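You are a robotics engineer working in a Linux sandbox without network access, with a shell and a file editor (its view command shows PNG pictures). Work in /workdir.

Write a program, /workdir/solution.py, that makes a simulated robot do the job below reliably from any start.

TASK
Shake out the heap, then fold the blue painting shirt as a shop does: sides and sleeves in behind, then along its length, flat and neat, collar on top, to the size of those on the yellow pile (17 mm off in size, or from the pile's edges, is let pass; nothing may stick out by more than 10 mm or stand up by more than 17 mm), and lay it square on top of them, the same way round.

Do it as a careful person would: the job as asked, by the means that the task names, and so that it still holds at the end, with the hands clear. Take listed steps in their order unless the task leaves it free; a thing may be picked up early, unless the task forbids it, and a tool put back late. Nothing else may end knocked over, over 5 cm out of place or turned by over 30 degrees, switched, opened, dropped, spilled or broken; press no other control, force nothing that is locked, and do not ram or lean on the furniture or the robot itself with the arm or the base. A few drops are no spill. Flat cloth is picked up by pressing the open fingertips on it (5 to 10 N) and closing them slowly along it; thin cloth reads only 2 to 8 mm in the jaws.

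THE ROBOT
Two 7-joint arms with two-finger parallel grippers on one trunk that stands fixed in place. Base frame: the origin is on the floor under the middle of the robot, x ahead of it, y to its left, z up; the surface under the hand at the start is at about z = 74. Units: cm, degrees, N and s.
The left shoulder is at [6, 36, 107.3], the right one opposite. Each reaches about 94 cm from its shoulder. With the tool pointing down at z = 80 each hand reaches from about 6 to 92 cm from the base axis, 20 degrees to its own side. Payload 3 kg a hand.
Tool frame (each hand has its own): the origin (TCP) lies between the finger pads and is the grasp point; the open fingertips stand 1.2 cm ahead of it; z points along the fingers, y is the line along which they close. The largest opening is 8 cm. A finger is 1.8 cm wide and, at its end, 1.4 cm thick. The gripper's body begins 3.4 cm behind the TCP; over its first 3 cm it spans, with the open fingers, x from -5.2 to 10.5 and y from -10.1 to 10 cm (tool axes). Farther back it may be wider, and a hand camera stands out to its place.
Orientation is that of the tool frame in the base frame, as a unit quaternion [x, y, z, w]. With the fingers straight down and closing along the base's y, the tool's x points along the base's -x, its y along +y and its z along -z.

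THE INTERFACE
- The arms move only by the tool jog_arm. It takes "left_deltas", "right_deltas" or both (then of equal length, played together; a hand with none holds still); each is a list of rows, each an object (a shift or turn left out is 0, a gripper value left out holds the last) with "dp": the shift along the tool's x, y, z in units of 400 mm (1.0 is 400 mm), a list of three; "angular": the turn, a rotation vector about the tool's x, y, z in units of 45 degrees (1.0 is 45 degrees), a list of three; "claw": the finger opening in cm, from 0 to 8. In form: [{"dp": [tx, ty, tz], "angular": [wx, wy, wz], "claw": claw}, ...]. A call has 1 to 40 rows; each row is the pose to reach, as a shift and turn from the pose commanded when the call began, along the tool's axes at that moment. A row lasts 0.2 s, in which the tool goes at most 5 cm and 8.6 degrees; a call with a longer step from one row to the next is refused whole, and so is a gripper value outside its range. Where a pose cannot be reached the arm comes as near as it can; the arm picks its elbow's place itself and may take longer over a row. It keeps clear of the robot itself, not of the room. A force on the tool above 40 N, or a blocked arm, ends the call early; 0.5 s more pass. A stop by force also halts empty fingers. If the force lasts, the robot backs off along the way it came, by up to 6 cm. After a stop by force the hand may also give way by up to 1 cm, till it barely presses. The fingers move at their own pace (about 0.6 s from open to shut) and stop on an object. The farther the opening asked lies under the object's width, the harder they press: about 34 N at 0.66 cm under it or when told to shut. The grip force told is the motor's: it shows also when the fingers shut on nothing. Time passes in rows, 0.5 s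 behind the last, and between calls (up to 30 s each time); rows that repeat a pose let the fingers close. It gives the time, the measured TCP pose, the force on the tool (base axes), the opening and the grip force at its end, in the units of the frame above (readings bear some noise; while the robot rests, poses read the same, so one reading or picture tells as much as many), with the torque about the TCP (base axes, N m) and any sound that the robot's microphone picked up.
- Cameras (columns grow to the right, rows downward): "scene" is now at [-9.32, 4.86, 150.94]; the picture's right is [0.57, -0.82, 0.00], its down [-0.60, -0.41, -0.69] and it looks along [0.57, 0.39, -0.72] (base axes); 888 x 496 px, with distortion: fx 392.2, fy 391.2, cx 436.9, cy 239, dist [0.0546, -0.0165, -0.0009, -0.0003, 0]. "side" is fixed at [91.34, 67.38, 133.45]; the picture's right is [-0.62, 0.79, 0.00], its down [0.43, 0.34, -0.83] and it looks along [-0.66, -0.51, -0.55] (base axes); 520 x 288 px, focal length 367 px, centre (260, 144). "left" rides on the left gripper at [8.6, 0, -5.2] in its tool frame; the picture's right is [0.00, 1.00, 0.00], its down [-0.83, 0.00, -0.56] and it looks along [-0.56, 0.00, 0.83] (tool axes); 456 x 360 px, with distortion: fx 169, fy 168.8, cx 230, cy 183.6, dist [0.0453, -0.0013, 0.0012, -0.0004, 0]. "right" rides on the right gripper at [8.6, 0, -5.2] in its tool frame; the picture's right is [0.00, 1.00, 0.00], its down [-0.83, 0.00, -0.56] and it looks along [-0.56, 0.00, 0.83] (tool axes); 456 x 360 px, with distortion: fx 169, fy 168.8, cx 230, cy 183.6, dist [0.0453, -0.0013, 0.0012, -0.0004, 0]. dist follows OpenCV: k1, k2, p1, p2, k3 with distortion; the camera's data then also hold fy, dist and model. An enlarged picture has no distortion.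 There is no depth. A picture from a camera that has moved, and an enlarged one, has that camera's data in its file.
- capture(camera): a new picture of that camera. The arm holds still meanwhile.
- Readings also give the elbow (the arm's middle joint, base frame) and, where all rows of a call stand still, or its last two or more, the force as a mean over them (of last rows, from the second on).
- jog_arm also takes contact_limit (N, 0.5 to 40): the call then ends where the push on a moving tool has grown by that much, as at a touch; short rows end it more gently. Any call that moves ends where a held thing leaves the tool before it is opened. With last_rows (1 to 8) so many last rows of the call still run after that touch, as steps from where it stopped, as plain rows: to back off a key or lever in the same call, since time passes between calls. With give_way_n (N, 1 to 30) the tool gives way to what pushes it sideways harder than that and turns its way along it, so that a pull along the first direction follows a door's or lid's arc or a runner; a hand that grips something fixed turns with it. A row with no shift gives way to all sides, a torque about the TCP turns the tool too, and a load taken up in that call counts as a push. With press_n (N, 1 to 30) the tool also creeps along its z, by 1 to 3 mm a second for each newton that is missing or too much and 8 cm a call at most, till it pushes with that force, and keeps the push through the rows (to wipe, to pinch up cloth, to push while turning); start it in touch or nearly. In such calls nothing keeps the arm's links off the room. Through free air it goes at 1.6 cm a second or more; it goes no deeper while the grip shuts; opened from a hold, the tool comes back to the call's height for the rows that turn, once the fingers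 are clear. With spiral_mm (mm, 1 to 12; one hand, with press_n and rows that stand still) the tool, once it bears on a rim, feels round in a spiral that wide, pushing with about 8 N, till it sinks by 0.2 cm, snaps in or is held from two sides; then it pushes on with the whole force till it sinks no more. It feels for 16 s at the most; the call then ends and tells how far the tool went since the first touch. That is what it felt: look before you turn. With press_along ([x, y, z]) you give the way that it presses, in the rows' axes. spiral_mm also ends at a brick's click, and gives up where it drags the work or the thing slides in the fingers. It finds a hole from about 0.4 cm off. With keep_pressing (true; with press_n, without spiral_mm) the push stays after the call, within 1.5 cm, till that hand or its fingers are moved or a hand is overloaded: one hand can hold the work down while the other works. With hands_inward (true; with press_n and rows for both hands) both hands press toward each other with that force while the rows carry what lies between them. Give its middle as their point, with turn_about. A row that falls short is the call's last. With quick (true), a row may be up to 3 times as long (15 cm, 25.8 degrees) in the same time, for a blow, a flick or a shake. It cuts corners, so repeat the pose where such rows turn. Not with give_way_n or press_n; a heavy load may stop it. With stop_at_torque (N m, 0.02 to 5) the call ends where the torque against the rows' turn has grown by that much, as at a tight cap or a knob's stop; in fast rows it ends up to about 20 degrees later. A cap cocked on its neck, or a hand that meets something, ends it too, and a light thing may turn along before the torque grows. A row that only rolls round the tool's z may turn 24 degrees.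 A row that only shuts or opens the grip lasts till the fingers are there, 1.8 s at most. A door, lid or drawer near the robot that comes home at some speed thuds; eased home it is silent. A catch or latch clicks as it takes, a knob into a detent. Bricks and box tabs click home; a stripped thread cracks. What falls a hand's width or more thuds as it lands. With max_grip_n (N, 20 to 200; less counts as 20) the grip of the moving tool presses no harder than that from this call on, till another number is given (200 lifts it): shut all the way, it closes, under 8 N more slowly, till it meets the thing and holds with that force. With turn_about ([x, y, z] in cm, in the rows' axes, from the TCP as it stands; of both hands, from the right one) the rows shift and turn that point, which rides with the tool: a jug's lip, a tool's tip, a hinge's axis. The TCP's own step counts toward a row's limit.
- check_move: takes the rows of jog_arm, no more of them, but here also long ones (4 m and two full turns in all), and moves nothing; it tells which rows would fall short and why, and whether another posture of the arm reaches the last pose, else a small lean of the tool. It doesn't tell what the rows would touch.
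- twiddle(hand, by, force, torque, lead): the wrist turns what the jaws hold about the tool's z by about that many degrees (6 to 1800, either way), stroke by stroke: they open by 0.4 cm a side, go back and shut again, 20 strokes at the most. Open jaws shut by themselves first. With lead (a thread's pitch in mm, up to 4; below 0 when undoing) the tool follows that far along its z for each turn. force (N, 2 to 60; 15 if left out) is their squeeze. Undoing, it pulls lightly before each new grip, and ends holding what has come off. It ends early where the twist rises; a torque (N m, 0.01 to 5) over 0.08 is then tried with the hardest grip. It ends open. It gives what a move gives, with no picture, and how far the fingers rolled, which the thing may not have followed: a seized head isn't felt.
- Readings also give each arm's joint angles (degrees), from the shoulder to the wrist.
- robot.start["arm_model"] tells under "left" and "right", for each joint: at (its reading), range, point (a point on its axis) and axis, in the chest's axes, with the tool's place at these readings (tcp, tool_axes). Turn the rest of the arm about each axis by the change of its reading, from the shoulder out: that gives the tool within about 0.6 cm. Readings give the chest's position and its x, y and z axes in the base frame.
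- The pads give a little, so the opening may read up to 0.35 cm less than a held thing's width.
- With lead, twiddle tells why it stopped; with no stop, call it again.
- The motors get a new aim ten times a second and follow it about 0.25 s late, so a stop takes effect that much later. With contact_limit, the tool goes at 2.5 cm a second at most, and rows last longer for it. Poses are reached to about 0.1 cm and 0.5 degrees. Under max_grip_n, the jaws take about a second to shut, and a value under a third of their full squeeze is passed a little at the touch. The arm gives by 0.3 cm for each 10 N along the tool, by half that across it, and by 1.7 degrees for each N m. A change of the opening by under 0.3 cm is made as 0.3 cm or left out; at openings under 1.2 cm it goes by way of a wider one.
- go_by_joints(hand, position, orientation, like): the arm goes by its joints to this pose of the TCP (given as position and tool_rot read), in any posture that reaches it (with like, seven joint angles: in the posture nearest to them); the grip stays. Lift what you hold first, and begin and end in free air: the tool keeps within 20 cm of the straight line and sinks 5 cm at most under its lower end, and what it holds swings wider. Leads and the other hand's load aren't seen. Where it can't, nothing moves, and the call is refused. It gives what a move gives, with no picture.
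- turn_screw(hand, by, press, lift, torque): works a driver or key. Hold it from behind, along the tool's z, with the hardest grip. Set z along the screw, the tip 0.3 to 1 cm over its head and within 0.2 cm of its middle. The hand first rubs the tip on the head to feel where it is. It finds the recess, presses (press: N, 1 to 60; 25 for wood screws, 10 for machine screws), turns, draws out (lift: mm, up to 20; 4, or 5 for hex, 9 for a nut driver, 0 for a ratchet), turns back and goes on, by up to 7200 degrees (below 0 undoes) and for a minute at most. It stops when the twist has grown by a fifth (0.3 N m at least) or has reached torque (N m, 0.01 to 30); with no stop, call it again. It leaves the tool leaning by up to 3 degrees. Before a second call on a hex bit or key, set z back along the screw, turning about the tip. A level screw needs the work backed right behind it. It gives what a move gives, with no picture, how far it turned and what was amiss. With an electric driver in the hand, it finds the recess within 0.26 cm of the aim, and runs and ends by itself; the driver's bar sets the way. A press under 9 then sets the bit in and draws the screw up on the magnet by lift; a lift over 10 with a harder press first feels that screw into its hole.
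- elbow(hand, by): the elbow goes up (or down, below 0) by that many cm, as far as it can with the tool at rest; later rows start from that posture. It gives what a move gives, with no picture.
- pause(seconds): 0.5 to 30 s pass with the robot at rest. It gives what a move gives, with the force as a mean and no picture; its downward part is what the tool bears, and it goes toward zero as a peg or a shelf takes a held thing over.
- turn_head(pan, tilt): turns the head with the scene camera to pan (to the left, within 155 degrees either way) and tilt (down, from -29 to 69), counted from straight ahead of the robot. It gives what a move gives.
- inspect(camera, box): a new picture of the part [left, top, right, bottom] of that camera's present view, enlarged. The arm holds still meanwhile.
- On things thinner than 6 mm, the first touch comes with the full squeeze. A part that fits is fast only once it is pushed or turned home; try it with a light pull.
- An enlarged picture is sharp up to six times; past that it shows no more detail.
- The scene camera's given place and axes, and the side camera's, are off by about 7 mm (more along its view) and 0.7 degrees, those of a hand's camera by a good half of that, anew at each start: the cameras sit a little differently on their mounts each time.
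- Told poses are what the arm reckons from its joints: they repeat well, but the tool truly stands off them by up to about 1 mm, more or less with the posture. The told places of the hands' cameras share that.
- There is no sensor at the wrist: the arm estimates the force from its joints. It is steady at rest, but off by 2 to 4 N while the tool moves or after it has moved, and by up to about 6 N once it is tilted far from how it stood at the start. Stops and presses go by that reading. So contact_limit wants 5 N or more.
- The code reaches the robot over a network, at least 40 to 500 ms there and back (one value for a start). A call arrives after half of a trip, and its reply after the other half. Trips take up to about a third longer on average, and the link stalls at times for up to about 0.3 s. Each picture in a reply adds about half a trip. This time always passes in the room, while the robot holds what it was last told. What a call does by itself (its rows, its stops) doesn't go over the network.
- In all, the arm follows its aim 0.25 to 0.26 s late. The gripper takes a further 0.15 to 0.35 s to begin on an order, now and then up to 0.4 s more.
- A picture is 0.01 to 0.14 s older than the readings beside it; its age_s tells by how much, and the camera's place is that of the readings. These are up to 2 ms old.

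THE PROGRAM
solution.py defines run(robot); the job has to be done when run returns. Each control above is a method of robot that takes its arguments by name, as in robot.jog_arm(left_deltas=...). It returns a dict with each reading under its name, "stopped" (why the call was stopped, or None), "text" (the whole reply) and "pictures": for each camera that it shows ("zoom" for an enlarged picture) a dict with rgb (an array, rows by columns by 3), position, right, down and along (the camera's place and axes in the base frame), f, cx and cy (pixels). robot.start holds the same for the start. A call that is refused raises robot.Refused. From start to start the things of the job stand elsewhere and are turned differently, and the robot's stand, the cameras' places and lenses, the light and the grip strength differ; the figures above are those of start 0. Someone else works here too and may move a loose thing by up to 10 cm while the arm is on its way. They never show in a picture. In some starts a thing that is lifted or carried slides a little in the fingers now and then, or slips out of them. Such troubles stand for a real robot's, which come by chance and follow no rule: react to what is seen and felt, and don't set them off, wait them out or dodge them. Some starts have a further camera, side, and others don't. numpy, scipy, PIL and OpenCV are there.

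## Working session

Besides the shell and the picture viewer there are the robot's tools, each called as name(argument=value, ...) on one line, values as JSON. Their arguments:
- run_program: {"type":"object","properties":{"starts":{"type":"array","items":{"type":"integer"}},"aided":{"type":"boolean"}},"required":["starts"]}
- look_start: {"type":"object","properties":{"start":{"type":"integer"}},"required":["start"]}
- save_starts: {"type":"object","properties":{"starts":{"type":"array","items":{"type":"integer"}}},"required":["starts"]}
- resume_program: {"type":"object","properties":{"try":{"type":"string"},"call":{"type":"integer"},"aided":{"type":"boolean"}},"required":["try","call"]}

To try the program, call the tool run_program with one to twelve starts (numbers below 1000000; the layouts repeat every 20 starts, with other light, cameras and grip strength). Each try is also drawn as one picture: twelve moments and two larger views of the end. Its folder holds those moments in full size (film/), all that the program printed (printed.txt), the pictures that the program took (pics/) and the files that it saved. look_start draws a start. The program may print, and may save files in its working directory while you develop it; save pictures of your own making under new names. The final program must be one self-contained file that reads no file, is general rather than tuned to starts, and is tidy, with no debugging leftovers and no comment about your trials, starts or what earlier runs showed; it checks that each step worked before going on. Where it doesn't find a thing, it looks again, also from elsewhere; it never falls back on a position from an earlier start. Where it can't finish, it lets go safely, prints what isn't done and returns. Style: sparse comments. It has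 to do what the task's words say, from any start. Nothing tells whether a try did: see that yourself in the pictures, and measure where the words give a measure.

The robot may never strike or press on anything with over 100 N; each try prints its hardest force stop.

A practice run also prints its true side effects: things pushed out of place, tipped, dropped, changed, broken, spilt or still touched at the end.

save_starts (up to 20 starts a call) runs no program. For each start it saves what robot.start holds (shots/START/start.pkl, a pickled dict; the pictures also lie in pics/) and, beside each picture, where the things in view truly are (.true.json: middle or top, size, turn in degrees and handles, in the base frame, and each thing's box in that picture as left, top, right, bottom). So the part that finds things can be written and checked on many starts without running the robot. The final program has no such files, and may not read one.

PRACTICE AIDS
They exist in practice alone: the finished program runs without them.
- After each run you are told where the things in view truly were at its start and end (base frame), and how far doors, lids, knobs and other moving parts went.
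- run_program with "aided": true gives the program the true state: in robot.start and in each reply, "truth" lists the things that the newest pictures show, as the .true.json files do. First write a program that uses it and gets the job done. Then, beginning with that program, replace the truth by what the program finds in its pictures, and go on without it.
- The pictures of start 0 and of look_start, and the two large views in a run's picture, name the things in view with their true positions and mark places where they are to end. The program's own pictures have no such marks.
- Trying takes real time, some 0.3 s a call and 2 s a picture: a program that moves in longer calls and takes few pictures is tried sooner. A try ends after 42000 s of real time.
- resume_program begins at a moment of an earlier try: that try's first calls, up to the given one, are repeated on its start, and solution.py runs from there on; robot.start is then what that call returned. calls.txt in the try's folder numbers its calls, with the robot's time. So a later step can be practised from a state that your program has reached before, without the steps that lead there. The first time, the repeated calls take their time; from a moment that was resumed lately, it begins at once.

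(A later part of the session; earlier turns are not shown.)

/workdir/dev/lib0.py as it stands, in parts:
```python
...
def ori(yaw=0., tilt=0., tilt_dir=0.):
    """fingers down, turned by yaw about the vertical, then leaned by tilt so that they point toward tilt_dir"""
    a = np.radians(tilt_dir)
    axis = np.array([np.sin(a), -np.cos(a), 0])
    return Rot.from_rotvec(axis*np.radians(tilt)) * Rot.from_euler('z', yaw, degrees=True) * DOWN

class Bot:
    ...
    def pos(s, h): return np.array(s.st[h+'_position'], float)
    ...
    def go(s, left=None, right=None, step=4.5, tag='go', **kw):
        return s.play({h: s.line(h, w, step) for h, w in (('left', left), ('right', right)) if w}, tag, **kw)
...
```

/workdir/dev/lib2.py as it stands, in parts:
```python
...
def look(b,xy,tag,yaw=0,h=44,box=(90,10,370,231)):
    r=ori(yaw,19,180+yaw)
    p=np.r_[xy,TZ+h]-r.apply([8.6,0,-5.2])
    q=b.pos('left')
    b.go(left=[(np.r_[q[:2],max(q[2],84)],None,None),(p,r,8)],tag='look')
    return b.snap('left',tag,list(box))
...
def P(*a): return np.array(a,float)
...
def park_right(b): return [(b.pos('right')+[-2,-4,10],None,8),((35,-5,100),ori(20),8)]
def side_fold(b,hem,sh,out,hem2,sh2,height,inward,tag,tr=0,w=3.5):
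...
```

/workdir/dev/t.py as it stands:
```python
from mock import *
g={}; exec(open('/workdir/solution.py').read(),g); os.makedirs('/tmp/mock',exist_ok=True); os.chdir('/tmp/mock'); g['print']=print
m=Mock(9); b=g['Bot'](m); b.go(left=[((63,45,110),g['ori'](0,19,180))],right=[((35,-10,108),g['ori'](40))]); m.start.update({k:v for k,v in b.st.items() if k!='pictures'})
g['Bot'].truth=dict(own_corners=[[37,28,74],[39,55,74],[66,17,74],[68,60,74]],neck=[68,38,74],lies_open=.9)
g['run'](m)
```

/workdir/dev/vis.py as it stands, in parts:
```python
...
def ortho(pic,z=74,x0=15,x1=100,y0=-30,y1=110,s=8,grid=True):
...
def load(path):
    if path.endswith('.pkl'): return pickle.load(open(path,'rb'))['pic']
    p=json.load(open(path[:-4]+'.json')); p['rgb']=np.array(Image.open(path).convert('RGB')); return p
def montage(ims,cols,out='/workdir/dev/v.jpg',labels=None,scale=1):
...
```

```bash
cd /workdir/runs/007*; cat log.txt | cut -c1-220; tail -1 calls.txt; cd /workdir/dev;  python3 -c "
from vis import *
R='/workdir/runs/007_start9/'
ims=[load(R+t+'.pkl')['rgb'] for t in ('hang','laid')]+[ortho(load(R+t+'.pkl'),74.4,28,88,5,75,11) for t in ('flat0','flat')]
montage(ims,2)
"
```

```text
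[go] t=67.2 real=7 stop=None l:[ 58.  42. 100.] F[-3.0, 1.4, 0.0] w7.95 r:[ 35.  -15.  110.1] F[-0.3, 0.2, 0.4] w8.0
[pinch down] t=71.0 real=46 stop=None l:[60.  31.7 76.4] F[-1.0, 1.1, 0.4] w3.94 r:[44.6 14.5 76.4] F[-1.0, -0.7, -0.6] w3.99
[pinch shut] t=73.2 real=111 stop=None l:[60.  31.8 75.6] F[-3.6, 0.6, 7.8] w0.4 r:[44.6 14.6 75.8] F[-1.1, 0.1, 6.4] w0.24
[lift] t=77.4 real=219 stop=None l:[ 48.1  49.1 121.6] F[-1.4, -0.5, 1.0] w0.38 r:[ 44.   26.  121.7] F[-1.8, -0.5, -0.1] w0.24
[shake] t=79.4 real=267 stop=None l:[ 48.1  49.1 121.6] F[-1.0, 0.4, 0.8] w0.38 r:[ 44.   26.  121.7] F[-0.5, 0.3, 0.3] w0.24
   truth hang [[43.4, 23.6, 81.2], [48.2, 52.8, 82.5], [54.1, 50.0, 110.9], [40.9, 27.7, 111.5]] [49.3, 37.3, 120.3] 122.0 0.13
[lay] t=85.7 real=431 stop=None l:[66.  49.7 76.9] F[-1.5, 0.6, -0.8] w0.38 r:[63.9 26.5 76.8] F[-0.6, -0.8, 3.2] w0.24
   truth laid [[32.3, 26.9, 66.1], [32.5, 56.6, 69.9], [59.4, 51.7, 74.1], [56.1, 29.2, 75.8]] [68.5, 38.0, 75.4] 77.8 0.75
[open] t=87.5 real=483 stop=None l:[66.  49.7 82.3] F[-2.0, 1.7, 0.1] w3.98 r:[63.9 26.5 82.2] F[-1.2, 0.7, -0.3] w4.04
[go] t=90.9 real=495 stop=None l:[ 58.   45.  105.1] F[-0.4, 0.2, 0.1] w7.98 r:[35.  -4.9 99.9] F[-0.7, 0.7, 0.5] w8.0
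[look] t=93.2 real=503 stop=None l:[ 62.4  42.1 110.3] F[-1.9, -0.7, 1.1] w7.98 r:[35.  -4.9 99.9] F[-0.9, -0.4, 0.5] w8.0
   truth flat0 [[32.3, 26.9, 66.1], [32.5, 56.6, 69.8], [59.4, 51.8, 74.1], [56.1, 29.1, 75.8]] [69.4, 37.7, 74.2] 77.7 0.77
[neck down] t=96.9 real=520 stop=None l:[67.8 37.5 76.1] F[-1.2, 0.2, 0.6] w3.98 r:[35.  -4.9 99.9] F[-1.6, -0.3, 0.9] w8.0
[neck shut] t=103.3 real=633 stop=None l:[67.8 37.6 75.5] F[-0.7, 0.6, 7.0] w0.32 r:[34.9 -4.9 99.9] F[-1.5, -0.4, 0.6] w8.0
[neck pull] t=106.6 real=674 stop=None l:[79.4 37.5 82.6] F[-0.7, 0.8, 1.3] w4.02 r:[35.  -4.9 99.9] F[-1.2, -0.7, 0.8] w8.0
[look] t=109.8 real=680 stop=None l:[ 66.4  42.1 110.3] F[-2.6, 0.2, -1.0] w8.0 r:[35.  -4.9 99.9] F[-0.8, -0.6, 0.2] w8.0
   truth flat [[38.1, 25.9, 75.2], [40.0, 54.4, 75.0], [69.5, 51.2, 74.1], [67.9, 28.9, 76.1]] [80.3, 37.6, 74.7] 77.7 0.86
62 109.8 s inspect
```

View /workdir/dev/v.jpg

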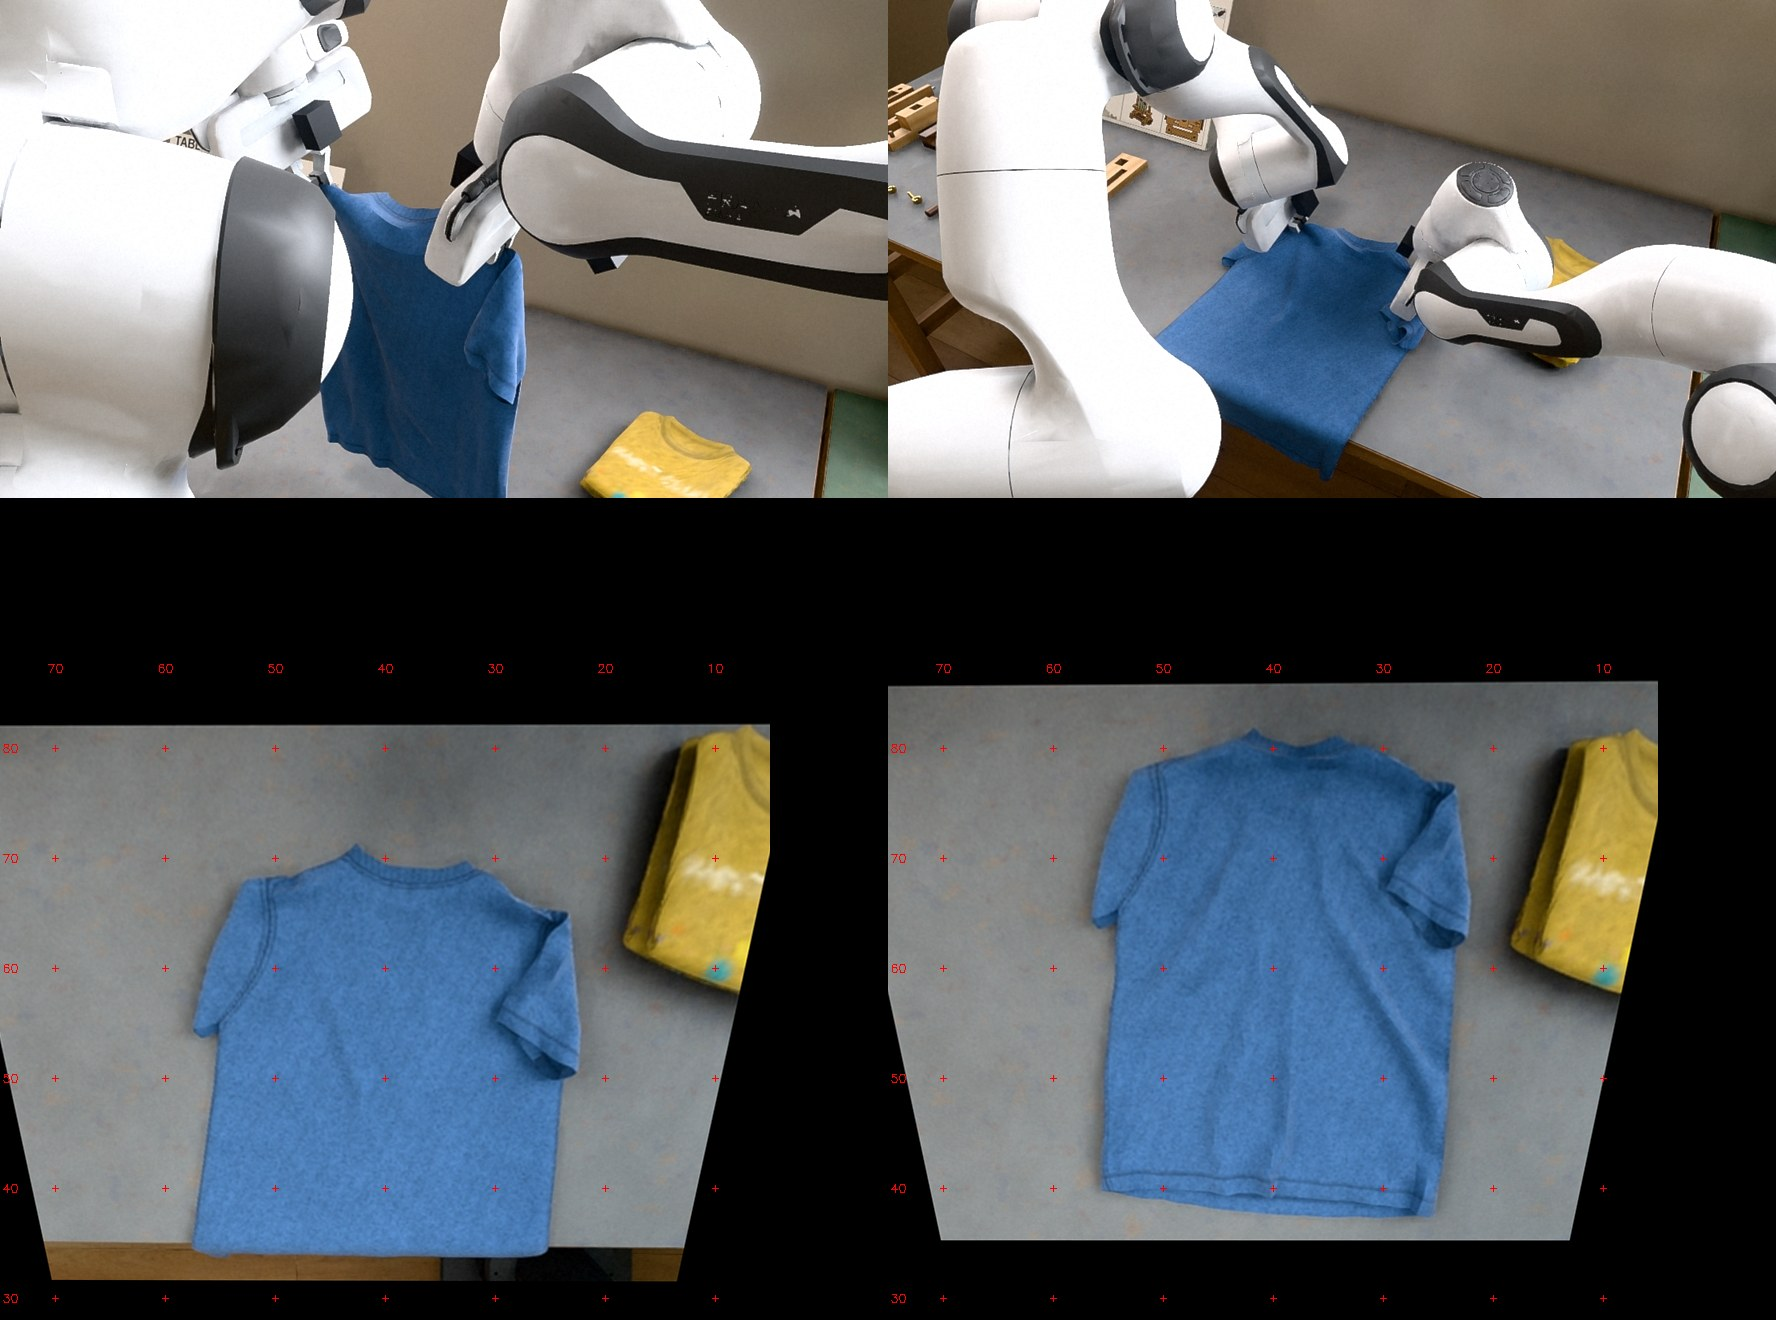

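```bash
cd /workdir/dev; cat > r5.py <<'E'
def run(robot):
    b=Bot(robot)
    b.go(left=[((72,36,98),ori(0))])
    side_fold(b,P(39.5,30.7),P(76.6,28.6),-1,P(41,22.5),P(78,29),24,27,'A')
    b.go(right=park_right(b),left=[(b.pos('left')+[0,0,10],None,8)])
    look(b,(60,40),'A',h=42)
E
cat lib0.py lib1.py lib2.py r5.py > ../solution.py; python3 t.py 2>&1 | cut -c1-200
```

```text
[go] t=2.1 real=0 stop=None l:[ 63.  45. 110.] F[0, 0, 0] w8 r:[ 35. -10. 108.] F[0, 0, 0] w8
[go] t=3.6 real=0 stop=None l:[72. 36. 98.] F[0, 0, 0] w8 r:[ 35. -10. 108.] F[0, 0, 0] w8
   !!! GAP 10.7
[A down] t=6.9 real=0 stop=None l:[76.6 28.6 76.2] F[0, 0, 0] w3.5 r:[39.5 30.7 76.2] F[0, 0, 0] w3.5
[A shut] t=8.6 real=0 stop=None l:[76.6 28.6 76.2] F[0, 0, 0] w0.4 r:[39.5 30.7 76.2] F[0, 0, 0] w0.4
   !!! GAP 13.2
[A up] t=11.9 real=0 stop=None l:[73.5 55.6 99.2] F[0, 0, 0] w0.4 r:[36.3 49.1 99.2] F[0, 0, 0] w0.4
[A lay] t=16.0 real=0 stop=None l:[78.2 29.  76.5] F[0, 0, 0] w0.4 r:[41.  22.5 76.5] F[0, 0, 0] w0.4
[open] t=18.3 real=0 stop=None l:[78.5 27.1 85. ] F[0, 0, 0] w3.5 r:[41.3 20.5 85. ] F[0, 0, 0] w3.5
[go] t=21.4 real=0 stop=None l:[78.5 27.1 95. ] F[0, 0, 0] w8.0 r:[ 35.  -5. 100.] F[0, 0, 0] w8.0
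[look] t=23.3 real=0 stop=None l:[ 66.4  40.  108.3] F[0, 0, 0] w8.0 r:[ 35.  -5. 100.] F[0, 0, 0] w8.0
```

resume_program(try="007_start9", call=62, aided=true)

```text
start 9: the program crashed; ended at 111 s after 2 calls; force stops 0; side effects: none; picture: runs/008_start9/film.png
truly, at the start (base frame, cm): blue painting shirt middle [56.6, 37.8, 77.0], its own corners (two of the hem, then the upper outer ends) [[63.7, 38.6, 74.2], [58.2, 37.9, 74.1], [53.0, 47.9, 74.1], [62.6, 30.2, 74.1]], the middle of its top edge [48.0, 40.4, 74.4], 20% lying open; folded yellow painting shirt middle [68.7, 7.2, 77.1], turned -106.0 degrees
truly, at the end (base frame, cm): blue painting shirt middle [61.2, 38.9, 74.5], its own corners (two of the hem, then the upper outer ends) [[38.1, 25.9, 75.2], [40.0, 54.4, 75.0], [69.5, 51.2, 74.1], [67.9, 28.9, 76.1]], the middle of its top edge [80.3, 37.6, 74.7], 86% lying open; orange paint pan middle [54.0, -19.5, 74.7], turned -89.0 degrees; folded yellow painting shirt middle [69.1, 7.0, 77.1], turned -106.0 degrees; folded yellow painting shirt middle [69.9, 7.1, 75.0], turned -109.0 degrees; beige paint pan middle [54.0, -24.7, 74.7], turned -87.0 degrees; teal paint pan middle [60.5, -19.5, 74.7], turned -86.0 degrees; blue paint pan middle [54.0, -29.9, 74.7], turned -94.0 degrees; pink paint pan middle [60.5, -24.7, 74.7], turned -93.0 degrees; brown paint pan middle [67.0, -19.5, 74.7], turned -92.0 degrees; grey paint pan middle [60.5, -29.9, 74.7], turned -91.0 degrees
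Traceback (most recent call last):
  File "solution.py", line 195, in run
    side_fold(b,P(39.5,30.7),P(76.6,28.6),-1,P(41,22.5),P(78,29),24,27,'A')
    ~~~~~~~~~^^^^^^^^^^^^^^^^^^^^^^^^^^^^^^^^^^^^^^^^^^^^^^^^^^^^^^^^^^^^^^
  File "solution.py", line 179, in side_fold
    pinch2(b,{'left':(sh,ori(psi)),'right':(hem,ori(psi,tr,psi))},w=w,over=9,tag=tag)
    ~~~~~~^^^^^^^^^^^^^^^^^^^^^^^^^^^^^^^^^^^^^^^^^^^^^^^^^^^^^^^^^^^^^^^^^^^^^^^^^^^
  File "solution.py", line 125, in pinch2
    b.go(**way,tag=tag+' down')
    ~~~~^^^^^^^^^^^^^^^^^^^^^^^
  File "solution.py", line 57, in go
    return s.play({h: s.line(h, w, step) for h, w in (('left', left), ('right', right)) if w}, tag, **kw)
           ~~~~~~^^^^^^^^^^^^^^^^^^^^^^^^^^^^^^^^^^^^^^^^^^^^^^^^^^^^^^^^^^^^^^^^^^^^^^^^^^^^^^^^^^^^^^^^
  File "solution.py", line 41, in play
    if 'short' in t: print('CHECK',tag,t); raise SystemError(t)
                                           ^^^^^^^^^^^^^^^^^^^^
SystemError: right hand would fall short: row 8, 9 (row 8: the arm would meet the other arm; short by 2.6 cm and 2.0 degrees; another posture of the arm reaches the last pose)
```

```bash
cd /workdir/runs/008*; cat log.txt | cut -c1-420; tail -1 calls.txt; cd /workdir/dev;  python3 -c "
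from vis import *
R='/workdir/runs/008_start9/'
g=lambda *ts:np.hstack([load(R+t+'.pkl')['rgb'] for t in ts])
ims=[g('A_gl','A_gr'),load(R+'A_up.pkl')['rgb'],g('A_hl','A_hr'),g('A_ol','A_or'),ortho(load(R+'A.pkl'),74.4,32,88,10,70,9),g('A_ul')]
montage(ims,2)
"
```

```text
[go] t=111.3 real=4 stop=None l:[72.1 36.  98. ] F[-0.8, 0.5, 0.5] w8.0 r:[ 34.9  -4.9 100. ] F[-0.5, -0.3, 0.1] w8.0
CHECK A down right hand would fall short: row 8, 9 (row 8: the arm would meet the other arm; short by 2.6 cm and 2.0 degrees; another posture of the arm reaches the last pose)
64 111.3 s check_moveTraceback (most recent call last):
  File "<string>", line 5, in <module>
    ims=[g('A_gl','A_gr'),load(R+'A_up.pkl')['rgb'],g('A_hl','A_hr'),g('A_ol','A_or'),ortho(load(R+'A.pkl'),74.4,32,88,10,70,9),g('A_ul')]
         ~^^^^^^^^^^^^^^^
  File "<string>", line 4, in <lambda>
    g=lambda *ts:np.hstack([load(R+t+'.pkl')['rgb'] for t in ts])
                            ~~~~^^^^^^^^^^^^
  File "/workdir/dev/vis.py", line 25, in load
    if path.endswith('.pkl'): return pickle.load(open(path,'rb'))['pic']
                                                 ~~~~^^^^^^^^^^^
FileNotFoundError: [Errno 2] No such file or directory: '/workdir/runs/008_start9/A_gl.pkl'
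```

View /workdir/dev/v.jpg

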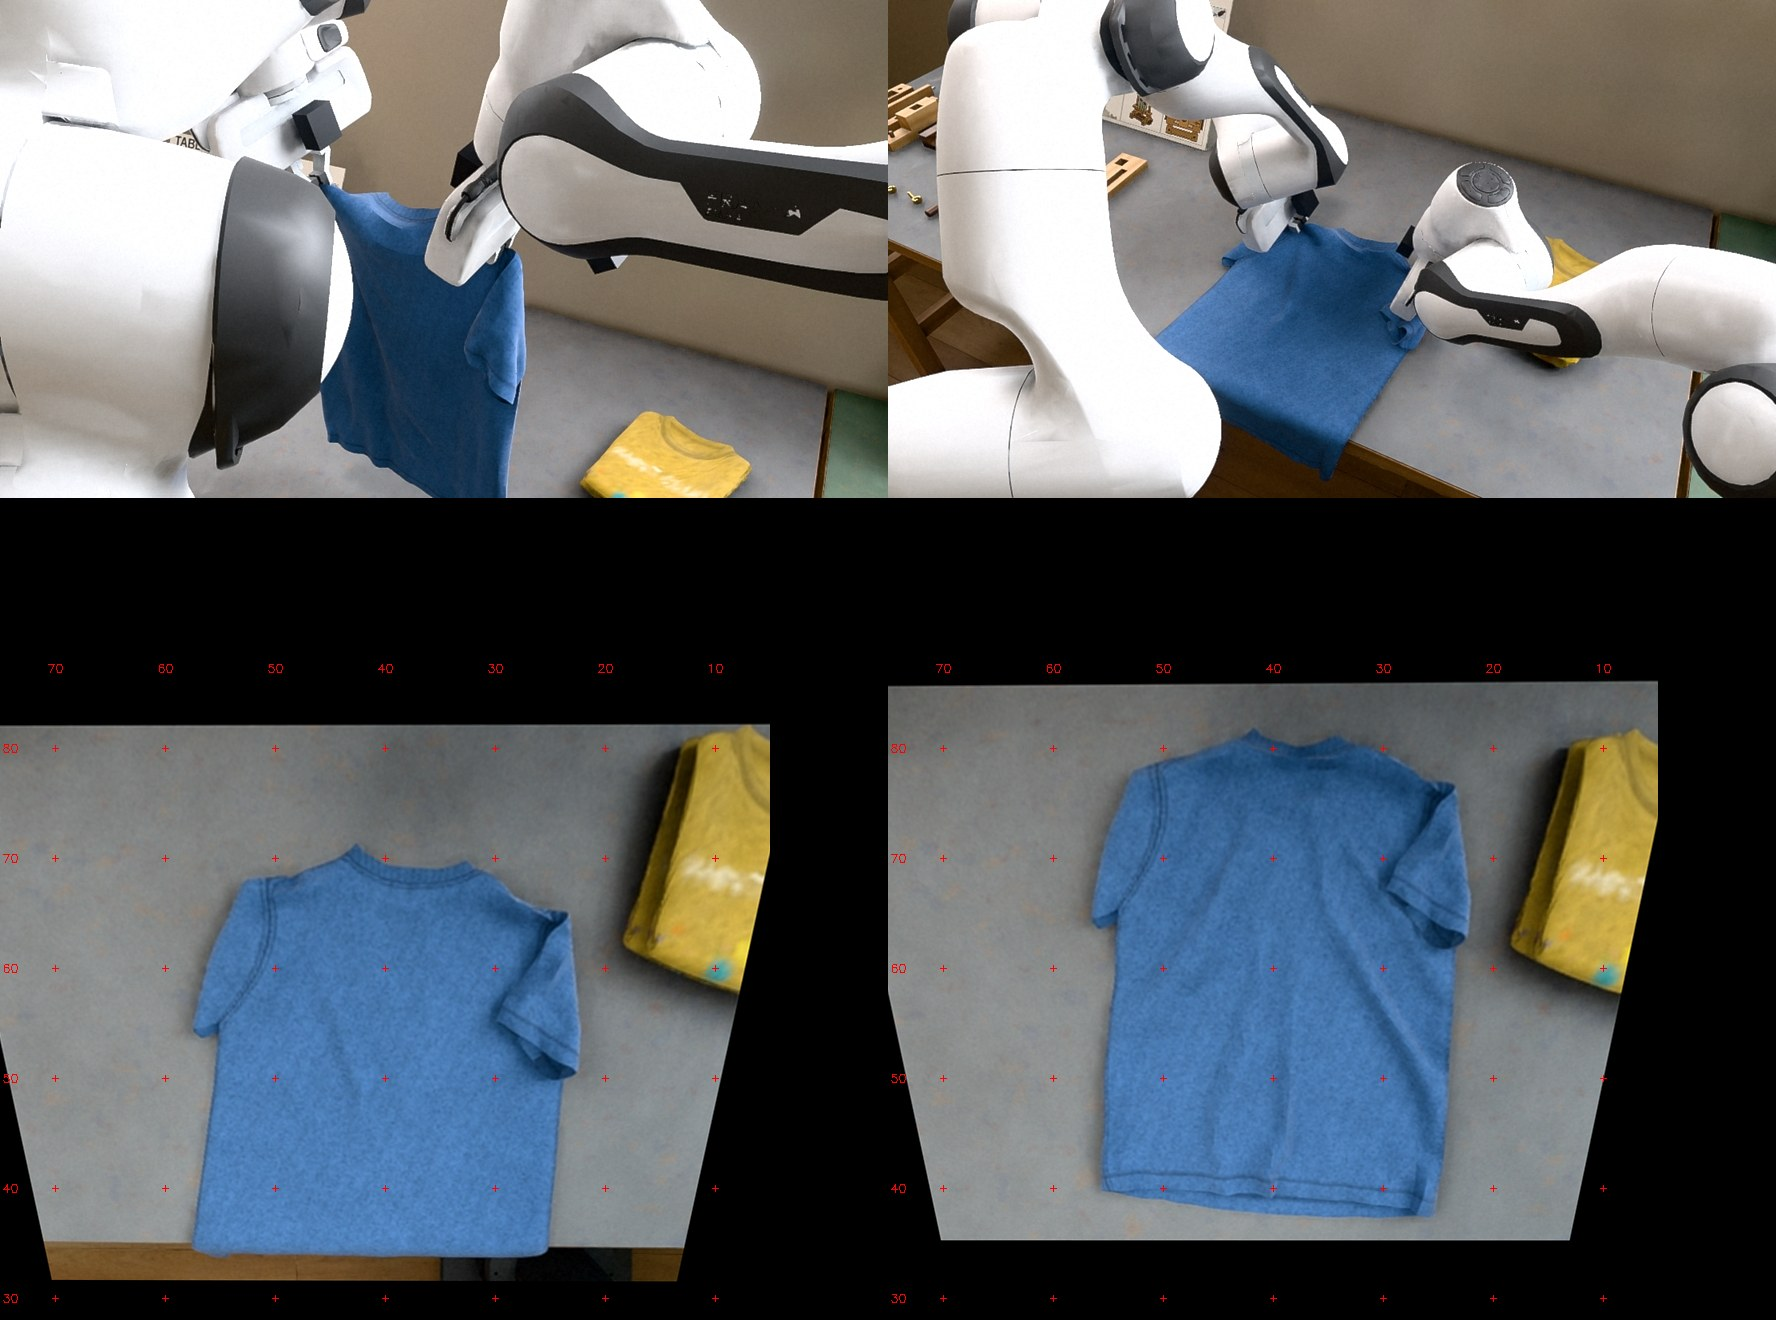

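```bash
cd /workdir; ls; ls dev; cat dev/lib0.py; cat dev/lib1.py
```

```text
dev
pics
runs
shots
solution.py
start0
chain.py
e1.py
e2.py
kin.py
lib0.py
lib1.py
lib2.py
m_left.jpg
m_right.jpg
m_scene.jpg
mock.py
piles.py
r1.py
r2.py
r3.py
r4.py
r5.py
t.py
v.jpg
vis.py
import time, pickle, os
import numpy as np
import cv2
from scipy.spatial.transform import Rotation as Rot, Slerp

_log=[]
def print(*a,**k):
    with open('log.txt','a') as f: f.write(' '.join(str(x) for x in a)+'\n')
DOWN = Rot.from_quat([0, 1, 0, 0])
def ori(yaw=0., tilt=0., tilt_dir=0.):
    """fingers down, turned by yaw about the vertical, then leaned by tilt so that they point toward tilt_dir"""
    a = np.radians(tilt_dir)
    axis = np.array([np.sin(a), -np.cos(a), 0])
    return Rot.from_rotvec(axis*np.radians(tilt)) * Rot.from_euler('z', yaw, degrees=True) * DOWN

class Bot:
    def __init__(s, robot):
        s.r = robot; s.st = robot.start; s.n = 0; s.t0 = time.time()
    def pos(s, h): return np.array(s.st[h+'_position'], float)
    def rot(s, h): return Rot.from_quat(s.st[h+'_tool_rot'])
    def note(s, res, tag):
        if 'left_position' in res: s.st = res
        print(f"[{tag}] t={res.get('time_s')} real={time.time()-s.t0:.0f} stop={res.get('stopped')}", *[f"{h[0]}:{np.round(s.pos(h),1)} F{s.st[h+'_contact_force']} w{s.st[h+'_grip_width']}" for h in ('left','right')], flush=True)
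        for l in res.get('text','').split('\n'):
            if any(w in l for w in ('short','reach','clear','slip','left the')): print('    !',l[:200])
        return res
    def rows(s, h, poses):
        p0, r0 = s.pos(h), s.rot(h)
        out = []
        for p, r, c in poses:
            row = {'dp': (r0.inv().apply(np.array(p)-p0)/40).tolist(), 'angular': ((r0.inv()*r).as_rotvec()/np.radians(45)).tolist()}
            if c is not None: row['claw'] = float(c)
            out.append(row)
        return out
    def play(s, paths, tag='play', **kw):
        n = max(len(v) for v in paths.values())
        paths = {h: v+[v[-1]]*(n-len(v)) for h, v in paths.items()}
        for i in range(0, n, 40):
            if len(paths)>1 and 'press_n' not in kw:
                t=s.r.check_move(**{h+'_deltas': s.rows(h, v[i:i+40]) for h, v in paths.items()})['text']
                if 'short' in t: print('CHECK',tag,t); raise SystemError(t)
            res = s.note(s.r.jog_arm(**{h+'_deltas': s.rows(h, v[i:i+40]) for h, v in paths.items()}, **kw), tag)
            if res['stopped']: break
        return res
    def line(s, h, way, step=4.5, turn=8., n=None):
        p0, r0 = s.pos(h), s.rot(h)
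        out = []
        for w in way:
            p, r, c = (list(w)+[None, None])[:3]
            p = p0 if p is None else np.array(p, float); r = r0 if r is None else r
            k = n or max(1, int(np.ceil(max(np.linalg.norm(p-p0)/step, np.degrees((r0.inv()*r).magnitude())/turn))))
            sl = Slerp([0, 1], Rot.concatenate([r0, r]))
            out += [(p0+(p-p0)*t, sl(t), c) for t in np.arange(1, k+1)/k]
            p0, r0 = p, r
        return out
    def go(s, left=None, right=None, step=4.5, tag='go', **kw):
        return s.play({h: s.line(h, w, step) for h, w in (('left', left), ('right', right)) if w}, tag, **kw)
    def snap(s, cam, tag, box=None):
        res = s.r.capture(camera=cam) if box is None else s.r.inspect(camera=cam, box=box)
        pic = res['pictures'][cam if box is None else 'zoom']
        pickle.dump(dict(pic=pic, truth=res.get('truth'), st={k: v for k, v in s.st.items() if k not in ('pictures','arm_model')}), open(f'{tag}.pkl', 'wb'))
        for t in res.get('truth') or []:
            if isinstance(t, dict) and 'blue painting' in t['name']: print('   truth',tag,t['own_corners'],t['neck'],t['top_z'],t['lies_open']); s.truth=t
        return pic
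from scipy import ndimage as ndi
TZ = 74.0
def project(pic, P):
    d = np.asarray(P,float)-np.asarray(pic['position'])
    z = d@np.asarray(pic['along']); zz=np.maximum(z,1e-3)
    x = d@np.asarray(pic['right'])/zz; y = d@np.asarray(pic['down'])/zz
    if 'dist' in pic:
        k1,k2,p1,p2,k3 = pic['dist']; r2=np.minimum(x*x+y*y,4)
        g=1+k1*r2+k2*r2**2+k3*r2**3
        x,y = x*g+2*p1*x*y+p2*(r2+2*x*x), y*g+p1*(r2+2*y*y)+2*p2*x*y
    u=pic['f']*x+pic['cx']; v=pic.get('fy',pic['f'])*y+pic['cy']
    return np.stack([np.where(z>0,u,-9),np.where(z>0,v,-9)],-1)
def rays(pic, uv):
    K=np.array([[pic['f'],0,pic['cx']],[0,pic.get('fy',pic['f']),pic['cy']],[0,0,1.]])
    n=cv2.undistortPoints(np.asarray(uv,np.float64).reshape(-1,1,2),K,np.asarray(pic.get('dist',np.zeros(5)),float)).reshape(-1,2)
    return n[:,:1]*pic['right']+n[:,1:]*pic['down']+np.asarray(pic['along'])
def blue(pic):
    im=cv2.GaussianBlur(pic['rgb'],(0,0),.7).astype(np.float32)+8
    m=(np.log(im[...,2]/im[...,0])>.45)&(im[...,2]>40)&(im[...,2]>im[...,1]*1.08)
    lab,n=ndi.label(ndi.binary_opening(m))
    if not n: return m
    return ndi.binary_fill_holes(lab==1+np.argmax(np.bincount(lab.ravel())[1:]))
def onplane(pic,z=TZ+.4):
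    v,u=np.nonzero(blue(pic)); d=rays(pic,np.c_[u,v]); d=d[d[:,2]<-.2]
    return (pic['position']+d*((z-pic['position'][2])/d[:,2:]))[:,:2]
def hang_z(pic,xy):
    v,u=np.nonzero(blue(pic)); d=rays(pic,np.c_[u,v]); o=np.asarray(pic['position'])
    t=((np.asarray(xy)-o[:2])@d[:,:2].T)/(d[:,:2]**2).sum(1)
    return np.percentile(o[2]+t*d[:,2],.1)
def tip_of(P,dirn):
    tip=P[np.argsort(P@dirn)[-3:]].mean(0)
    near=P[np.linalg.norm(P-tip,axis=1)<5]; u=near.mean(0)-tip
    return tip,u/np.linalg.norm(u)
def unit(a): return np.array([np.cos(np.radians(a)),np.sin(np.radians(a))])
def ang(u): return np.degrees(np.arctan2(u[1],u[0]))
def wrap(a,c,m=180): return (a-c+m/2)%m-m/2+c
def pinch(b,h,xy,r,w=8,force=7,tag='pinch',ztop=TZ):
    zdir=r.apply([0,0,1]); p=np.r_[xy,ztop+1.2]
    b.go(**{h:[(p+[0,0,7],r,w),(p+[0,0,.9],r,w)]},tag=tag+' down')
    here=(b.pos(h),b.rot(h))
    b.play({h:[(*here,None)]*4},tag+' press',press_n=force)
    here=(b.pos(h),b.rot(h))
    b.play({h:[(*here,0)]},tag+' shut',press_n=force)
def shake(b,hands,vec,n=3,half=1):
    paths={}
    for h in hands:
        p,r=b.pos(h),b.rot(h)
        paths[h]=([(p+vec,r,None)]*half+[(p,r,None)]*half)*n+[(p,r,None)]*2
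    b.play(paths,'shake',quick=True)
STARTS={0:46.2,1:38.43,2:39.9,3:34.91,4:37.68,5:31.67,6:32.95,7:35.01,8:34.06,9:34.41,10:37.96,11:32.43,12:38.38,13:37.32,14:34.57,15:43.36,16:44.54,17:37.64,18:34.32,19:37.22}
def start_id(robot): return min(STARTS,key=lambda k:abs(STARTS[k]-robot.start['left_position'][0]))
```

```bash
cd /workdir; cat dev/lib2.py; cat dev/r5.py; cat dev/r4.py
```

```text
def rot2(v,a):
    a=np.radians(a); return np.array([v[0]*np.cos(a)-v[1]*np.sin(a),v[0]*np.sin(a)+v[1]*np.cos(a)])
def tipdrop(r,w=0):
    m=r.as_matrix()[2]; return -m[2]*1.2+abs(m[0])*.9+abs(m[1])*(w/2+1.4)
def pinch2(b,grips,w=5,force=7,ztop=TZ+.35,tag='pinch',over=8,gap=.6):
    way={}
    for h,(xy,r) in grips.items():
        p=np.r_[xy-r.apply([0,0,.9])[:2],ztop+tipdrop(r,w)]
        way[h]=[(p+[0,0,over],r,w),(p+[0,0,gap],r,w)]
    b.go(**way,tag=tag+' down')
    along=r.inv().apply([0,0,-1]).tolist()
    b.play({h:[(b.pos(h),b.rot(h),None)]*4+[(b.pos(h),b.rot(h),0)] for h in grips},tag+' shut',press_n=force,press_along=along)
def look(b,xy,tag,yaw=0,h=44,box=(90,10,370,231)):
    r=ori(yaw,19,180+yaw)
    p=np.r_[xy,TZ+h]-r.apply([8.6,0,-5.2])
    q=b.pos('left')
    b.go(left=[(np.r_[q[:2],max(q[2],84)],None,None),(p,r,8)],tag='look')
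    return b.snap('left',tag,list(box))
def tug(b,src,dst,yaw,tag,w=4,height=2):
    r=ori(yaw); pinch2(b,{'left':(src,r)},w,tag=tag,over=6)
    p0=b.pos('left'); d=np.r_[dst-src,0]; n=max(3,int(np.linalg.norm(d)/2))
    path=[(p0+d*t+[0,0,height*np.sin(np.pi*t)+.4*t],r,None) for t in np.arange(1,n+1)/n]
    p=path[-1][0]
    b.play({'left':path+[(p,r,w),(p+[0,0,3],r,None),(p+[0,0,7],r,None)]},tag+' pull')
def fold(b,src,dst,yaw,height,tag,w=5,endtilt=0,low=.6,opn=5,sweep=3):
    r=ori(yaw); pinch2(b,{'left':(src,r)},w,tag=tag,over=6)
    b.snap('left',tag+'_g')
    p0=b.pos('left'); d=np.r_[dst-src,0]; n=max(7,int(np.linalg.norm(d)/2))
    path=[]
    for t in np.arange(1,n+1)/n:
        rr=ori(yaw,endtilt*t,ang(-d))
        path.append((p0+d*(1-np.cos(np.pi*t))/2+[0,0,height*np.sin(np.pi*t)+low*t+(tipdrop(rr,1)-1.2)],rr,None))
    b.play({'left':path},tag+' arc')
    b.snap('left',tag+'_h')
    p,rr=b.pos('left'),b.rot('left'); p=p+[0,0,tipdrop(rr,opn)-tipdrop(rr,1)]; s=d/np.linalg.norm(d)*sweep
    b.play({'left':[(p,rr,opn),(p+s/2,rr,None),(p+s,rr,None),(p+s+[0,0,3],rr,None),(p+s+[0,0,7],rr,None)]},tag+' open')
    b.snap('left',tag+'_o')
def probe(b,tag,**poses):
    try:
        res=b.r.check_move(**{h+'_deltas':b.rows(h,[(p,r,None) for p,r in v]) for h,v in poses.items()})
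        print('PROBE',tag,'|',res['text'][:700].replace('\n',' / '))
    except Exception as e: print('PROBE',tag,'ERR',e)
def lean(r,tilt,toward): return Rot.from_rotvec(np.r_[unit(toward-90),0]*np.radians(tilt))*r
def lin(a,b,n): return [np.array(a,float)+(np.array(b,float)-a)*t for t in np.arange(1,n+1)/n]
def P(*a): return np.array(a,float)
def pair(b,keys,tag,step=4.,**kw):
    """keys: list of {hand:(p,r)}; both hands move in step"""
    paths={h:[] for h in keys[0]}; cur={h:(b.pos(h),b.rot(h)) for h in paths}
    for k in keys:
        n=int(np.ceil(max(max(np.linalg.norm(k[h][0]-cur[h][0])/k.get('step',step),np.degrees((cur[h][1].inv()*k[h][1]).magnitude())/8) for h in paths))) or 1
        for h in paths:
            sl=Slerp([0,1],Rot.concatenate([cur[h][1],k[h][1]]))
            paths[h]+=[(cur[h][0]+(k[h][0]-cur[h][0])*t,sl(t),None) for t in np.arange(1,n+1)/n]; cur[h]=k[h]
    return b.play(paths,tag,**kw)
def release(b,hands,sweep,w=4,up=8,tag='open'):
    paths={}
    for h in hands:
        p,r=b.pos(h),b.rot(h); p=p+[0,0,tipdrop(r,w)-tipdrop(r,.5)]; s=np.r_[sweep,0]
        paths[h]=[(p,r,w),(p+s/2,r,w),(p+s,r,w),(p+s+[0,0,up/2],r,w),(p+s+[0,0,up],r,w)]
    b.play(paths,tag)
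def park_right(b): return [(b.pos('right')+[-2,-4,10],None,8),((35,-5,100),ori(20),8)]
def side_fold(b,hem,sh,out,hem2,sh2,height,inward,tag,tr=0,w=3.5):
    psi=ang(sh-hem)
    pinch2(b,{'left':(sh,ori(psi)),'right':(hem,ori(psi,tr,psi))},w=w,over=9,tag=tag)
    b.snap('left',tag+'_gl'); b.snap('right',tag+'_gr')
    if min(b.st['left_grip_width'],b.st['right_grip_width'])<.1: raise SystemError('empty')
    D=np.linalg.norm(sh-hem)+.6; psi2=ang(sh2-hem2); o1=unit(psi+90*out); o2=unit(psi2+90*out)
    def hold(p,psi,z,t=0,tR=tr):
        return dict(right=(np.r_[p,TZ+1.2+z],lean(ori(psi,tR,psi),t,psi-90*out)),left=(np.r_[p+unit(psi)*D,TZ+1.2+z],lean(ori(psi),min(t,20),psi-90*out)))
    mid=(psi+psi2)/2; top=hem2-o2*inward
    pair(b,[hold(hem,psi,3),hold((hem+top)/2,mid,height*.7,20*(out<0)),hold(top,psi2,height,45*(out<0))],tag+' up')
    b.snap('scene',tag+'_up',[200,100,650,380]); b.snap('left',tag+'_ul')
    pair(b,[hold(hem2-o2*6,psi2,4.5,20),dict(hold(hem2,psi2,1.3,20),step=2)],tag+' lay',step=3)
    b.snap('left',tag+'_hl'); b.snap('right',tag+'_hr')
    release(b,('left','right'),o2*2,w)
    b.snap('left',tag+'_ol'); b.snap('right',tag+'_or')
def run(robot):
    b=Bot(robot)
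    b.go(left=[((72,36,98),ori(0))])
    side_fold(b,P(39.5,30.7),P(76.6,28.6),-1,P(41,22.5),P(78,29),24,27,'A')
    b.go(right=park_right(b),left=[(b.pos('left')+[0,0,10],None,8)])
    look(b,(60,40),'A',h=42)
def run(robot):
    b=Bot(robot)
    pl,pr=P(59.8,31.6),P(44.6,14.7); a=ang(pl-pr)
    b.go(left=[((58,42,100),ori(-70))])
    pinch2(b,{'left':(pl,ori(a-180,15,a+180)),'right':(pr,ori(a,15,a))},w=4,over=10)
    if min(b.st['left_grip_width'],b.st['right_grip_width'])<.1: return
    W=23.2
    def hold(pr,z,a,tr,out=0):
        return dict(right=(np.r_[pr,z],lean(ori(a,tr,a),out,a-90)),left=(np.r_[np.array(pr)+unit(a)*W,z],lean(ori(a-180,10,a+180),out,a-90)))
    pair(b,[hold(pr+[0,6],100,a+12,15),hold((44,26),122,80,20,10)],'lift')
    shake(b,['left','right'],np.array([0,0,-10.]),2,1)
    b.snap('scene','hang',[200,20,650,300])
    pair(b,[hold((29,29),120,85,20,0),hold((29,29),106,85,20,0),hold((52,27.5),84,85,20,12),hold((64,26.5),76.8,85,20,15)],'lay')
    b.snap('scene','laid',[200,120,650,400])
    release(b,('left','right'),P(0,0),4,5)
    b.go(right=park_right(b),left=[(b.pos('left')+[0,0,10],None,8),((58,45,105),ori(-20),8)])
    look(b,(56,42),'flat0')
    n=np.array(b.truth['neck'][:2]); C=np.array(b.truth['own_corners'])[:,:2]
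    if b.truth['lies_open']<.6: return
    s=n-[1.5,0]
    tug(b,s,P(79.5,s[1]),-90,'neck',height=1.5)
    look(b,(60,42),'flat')
```

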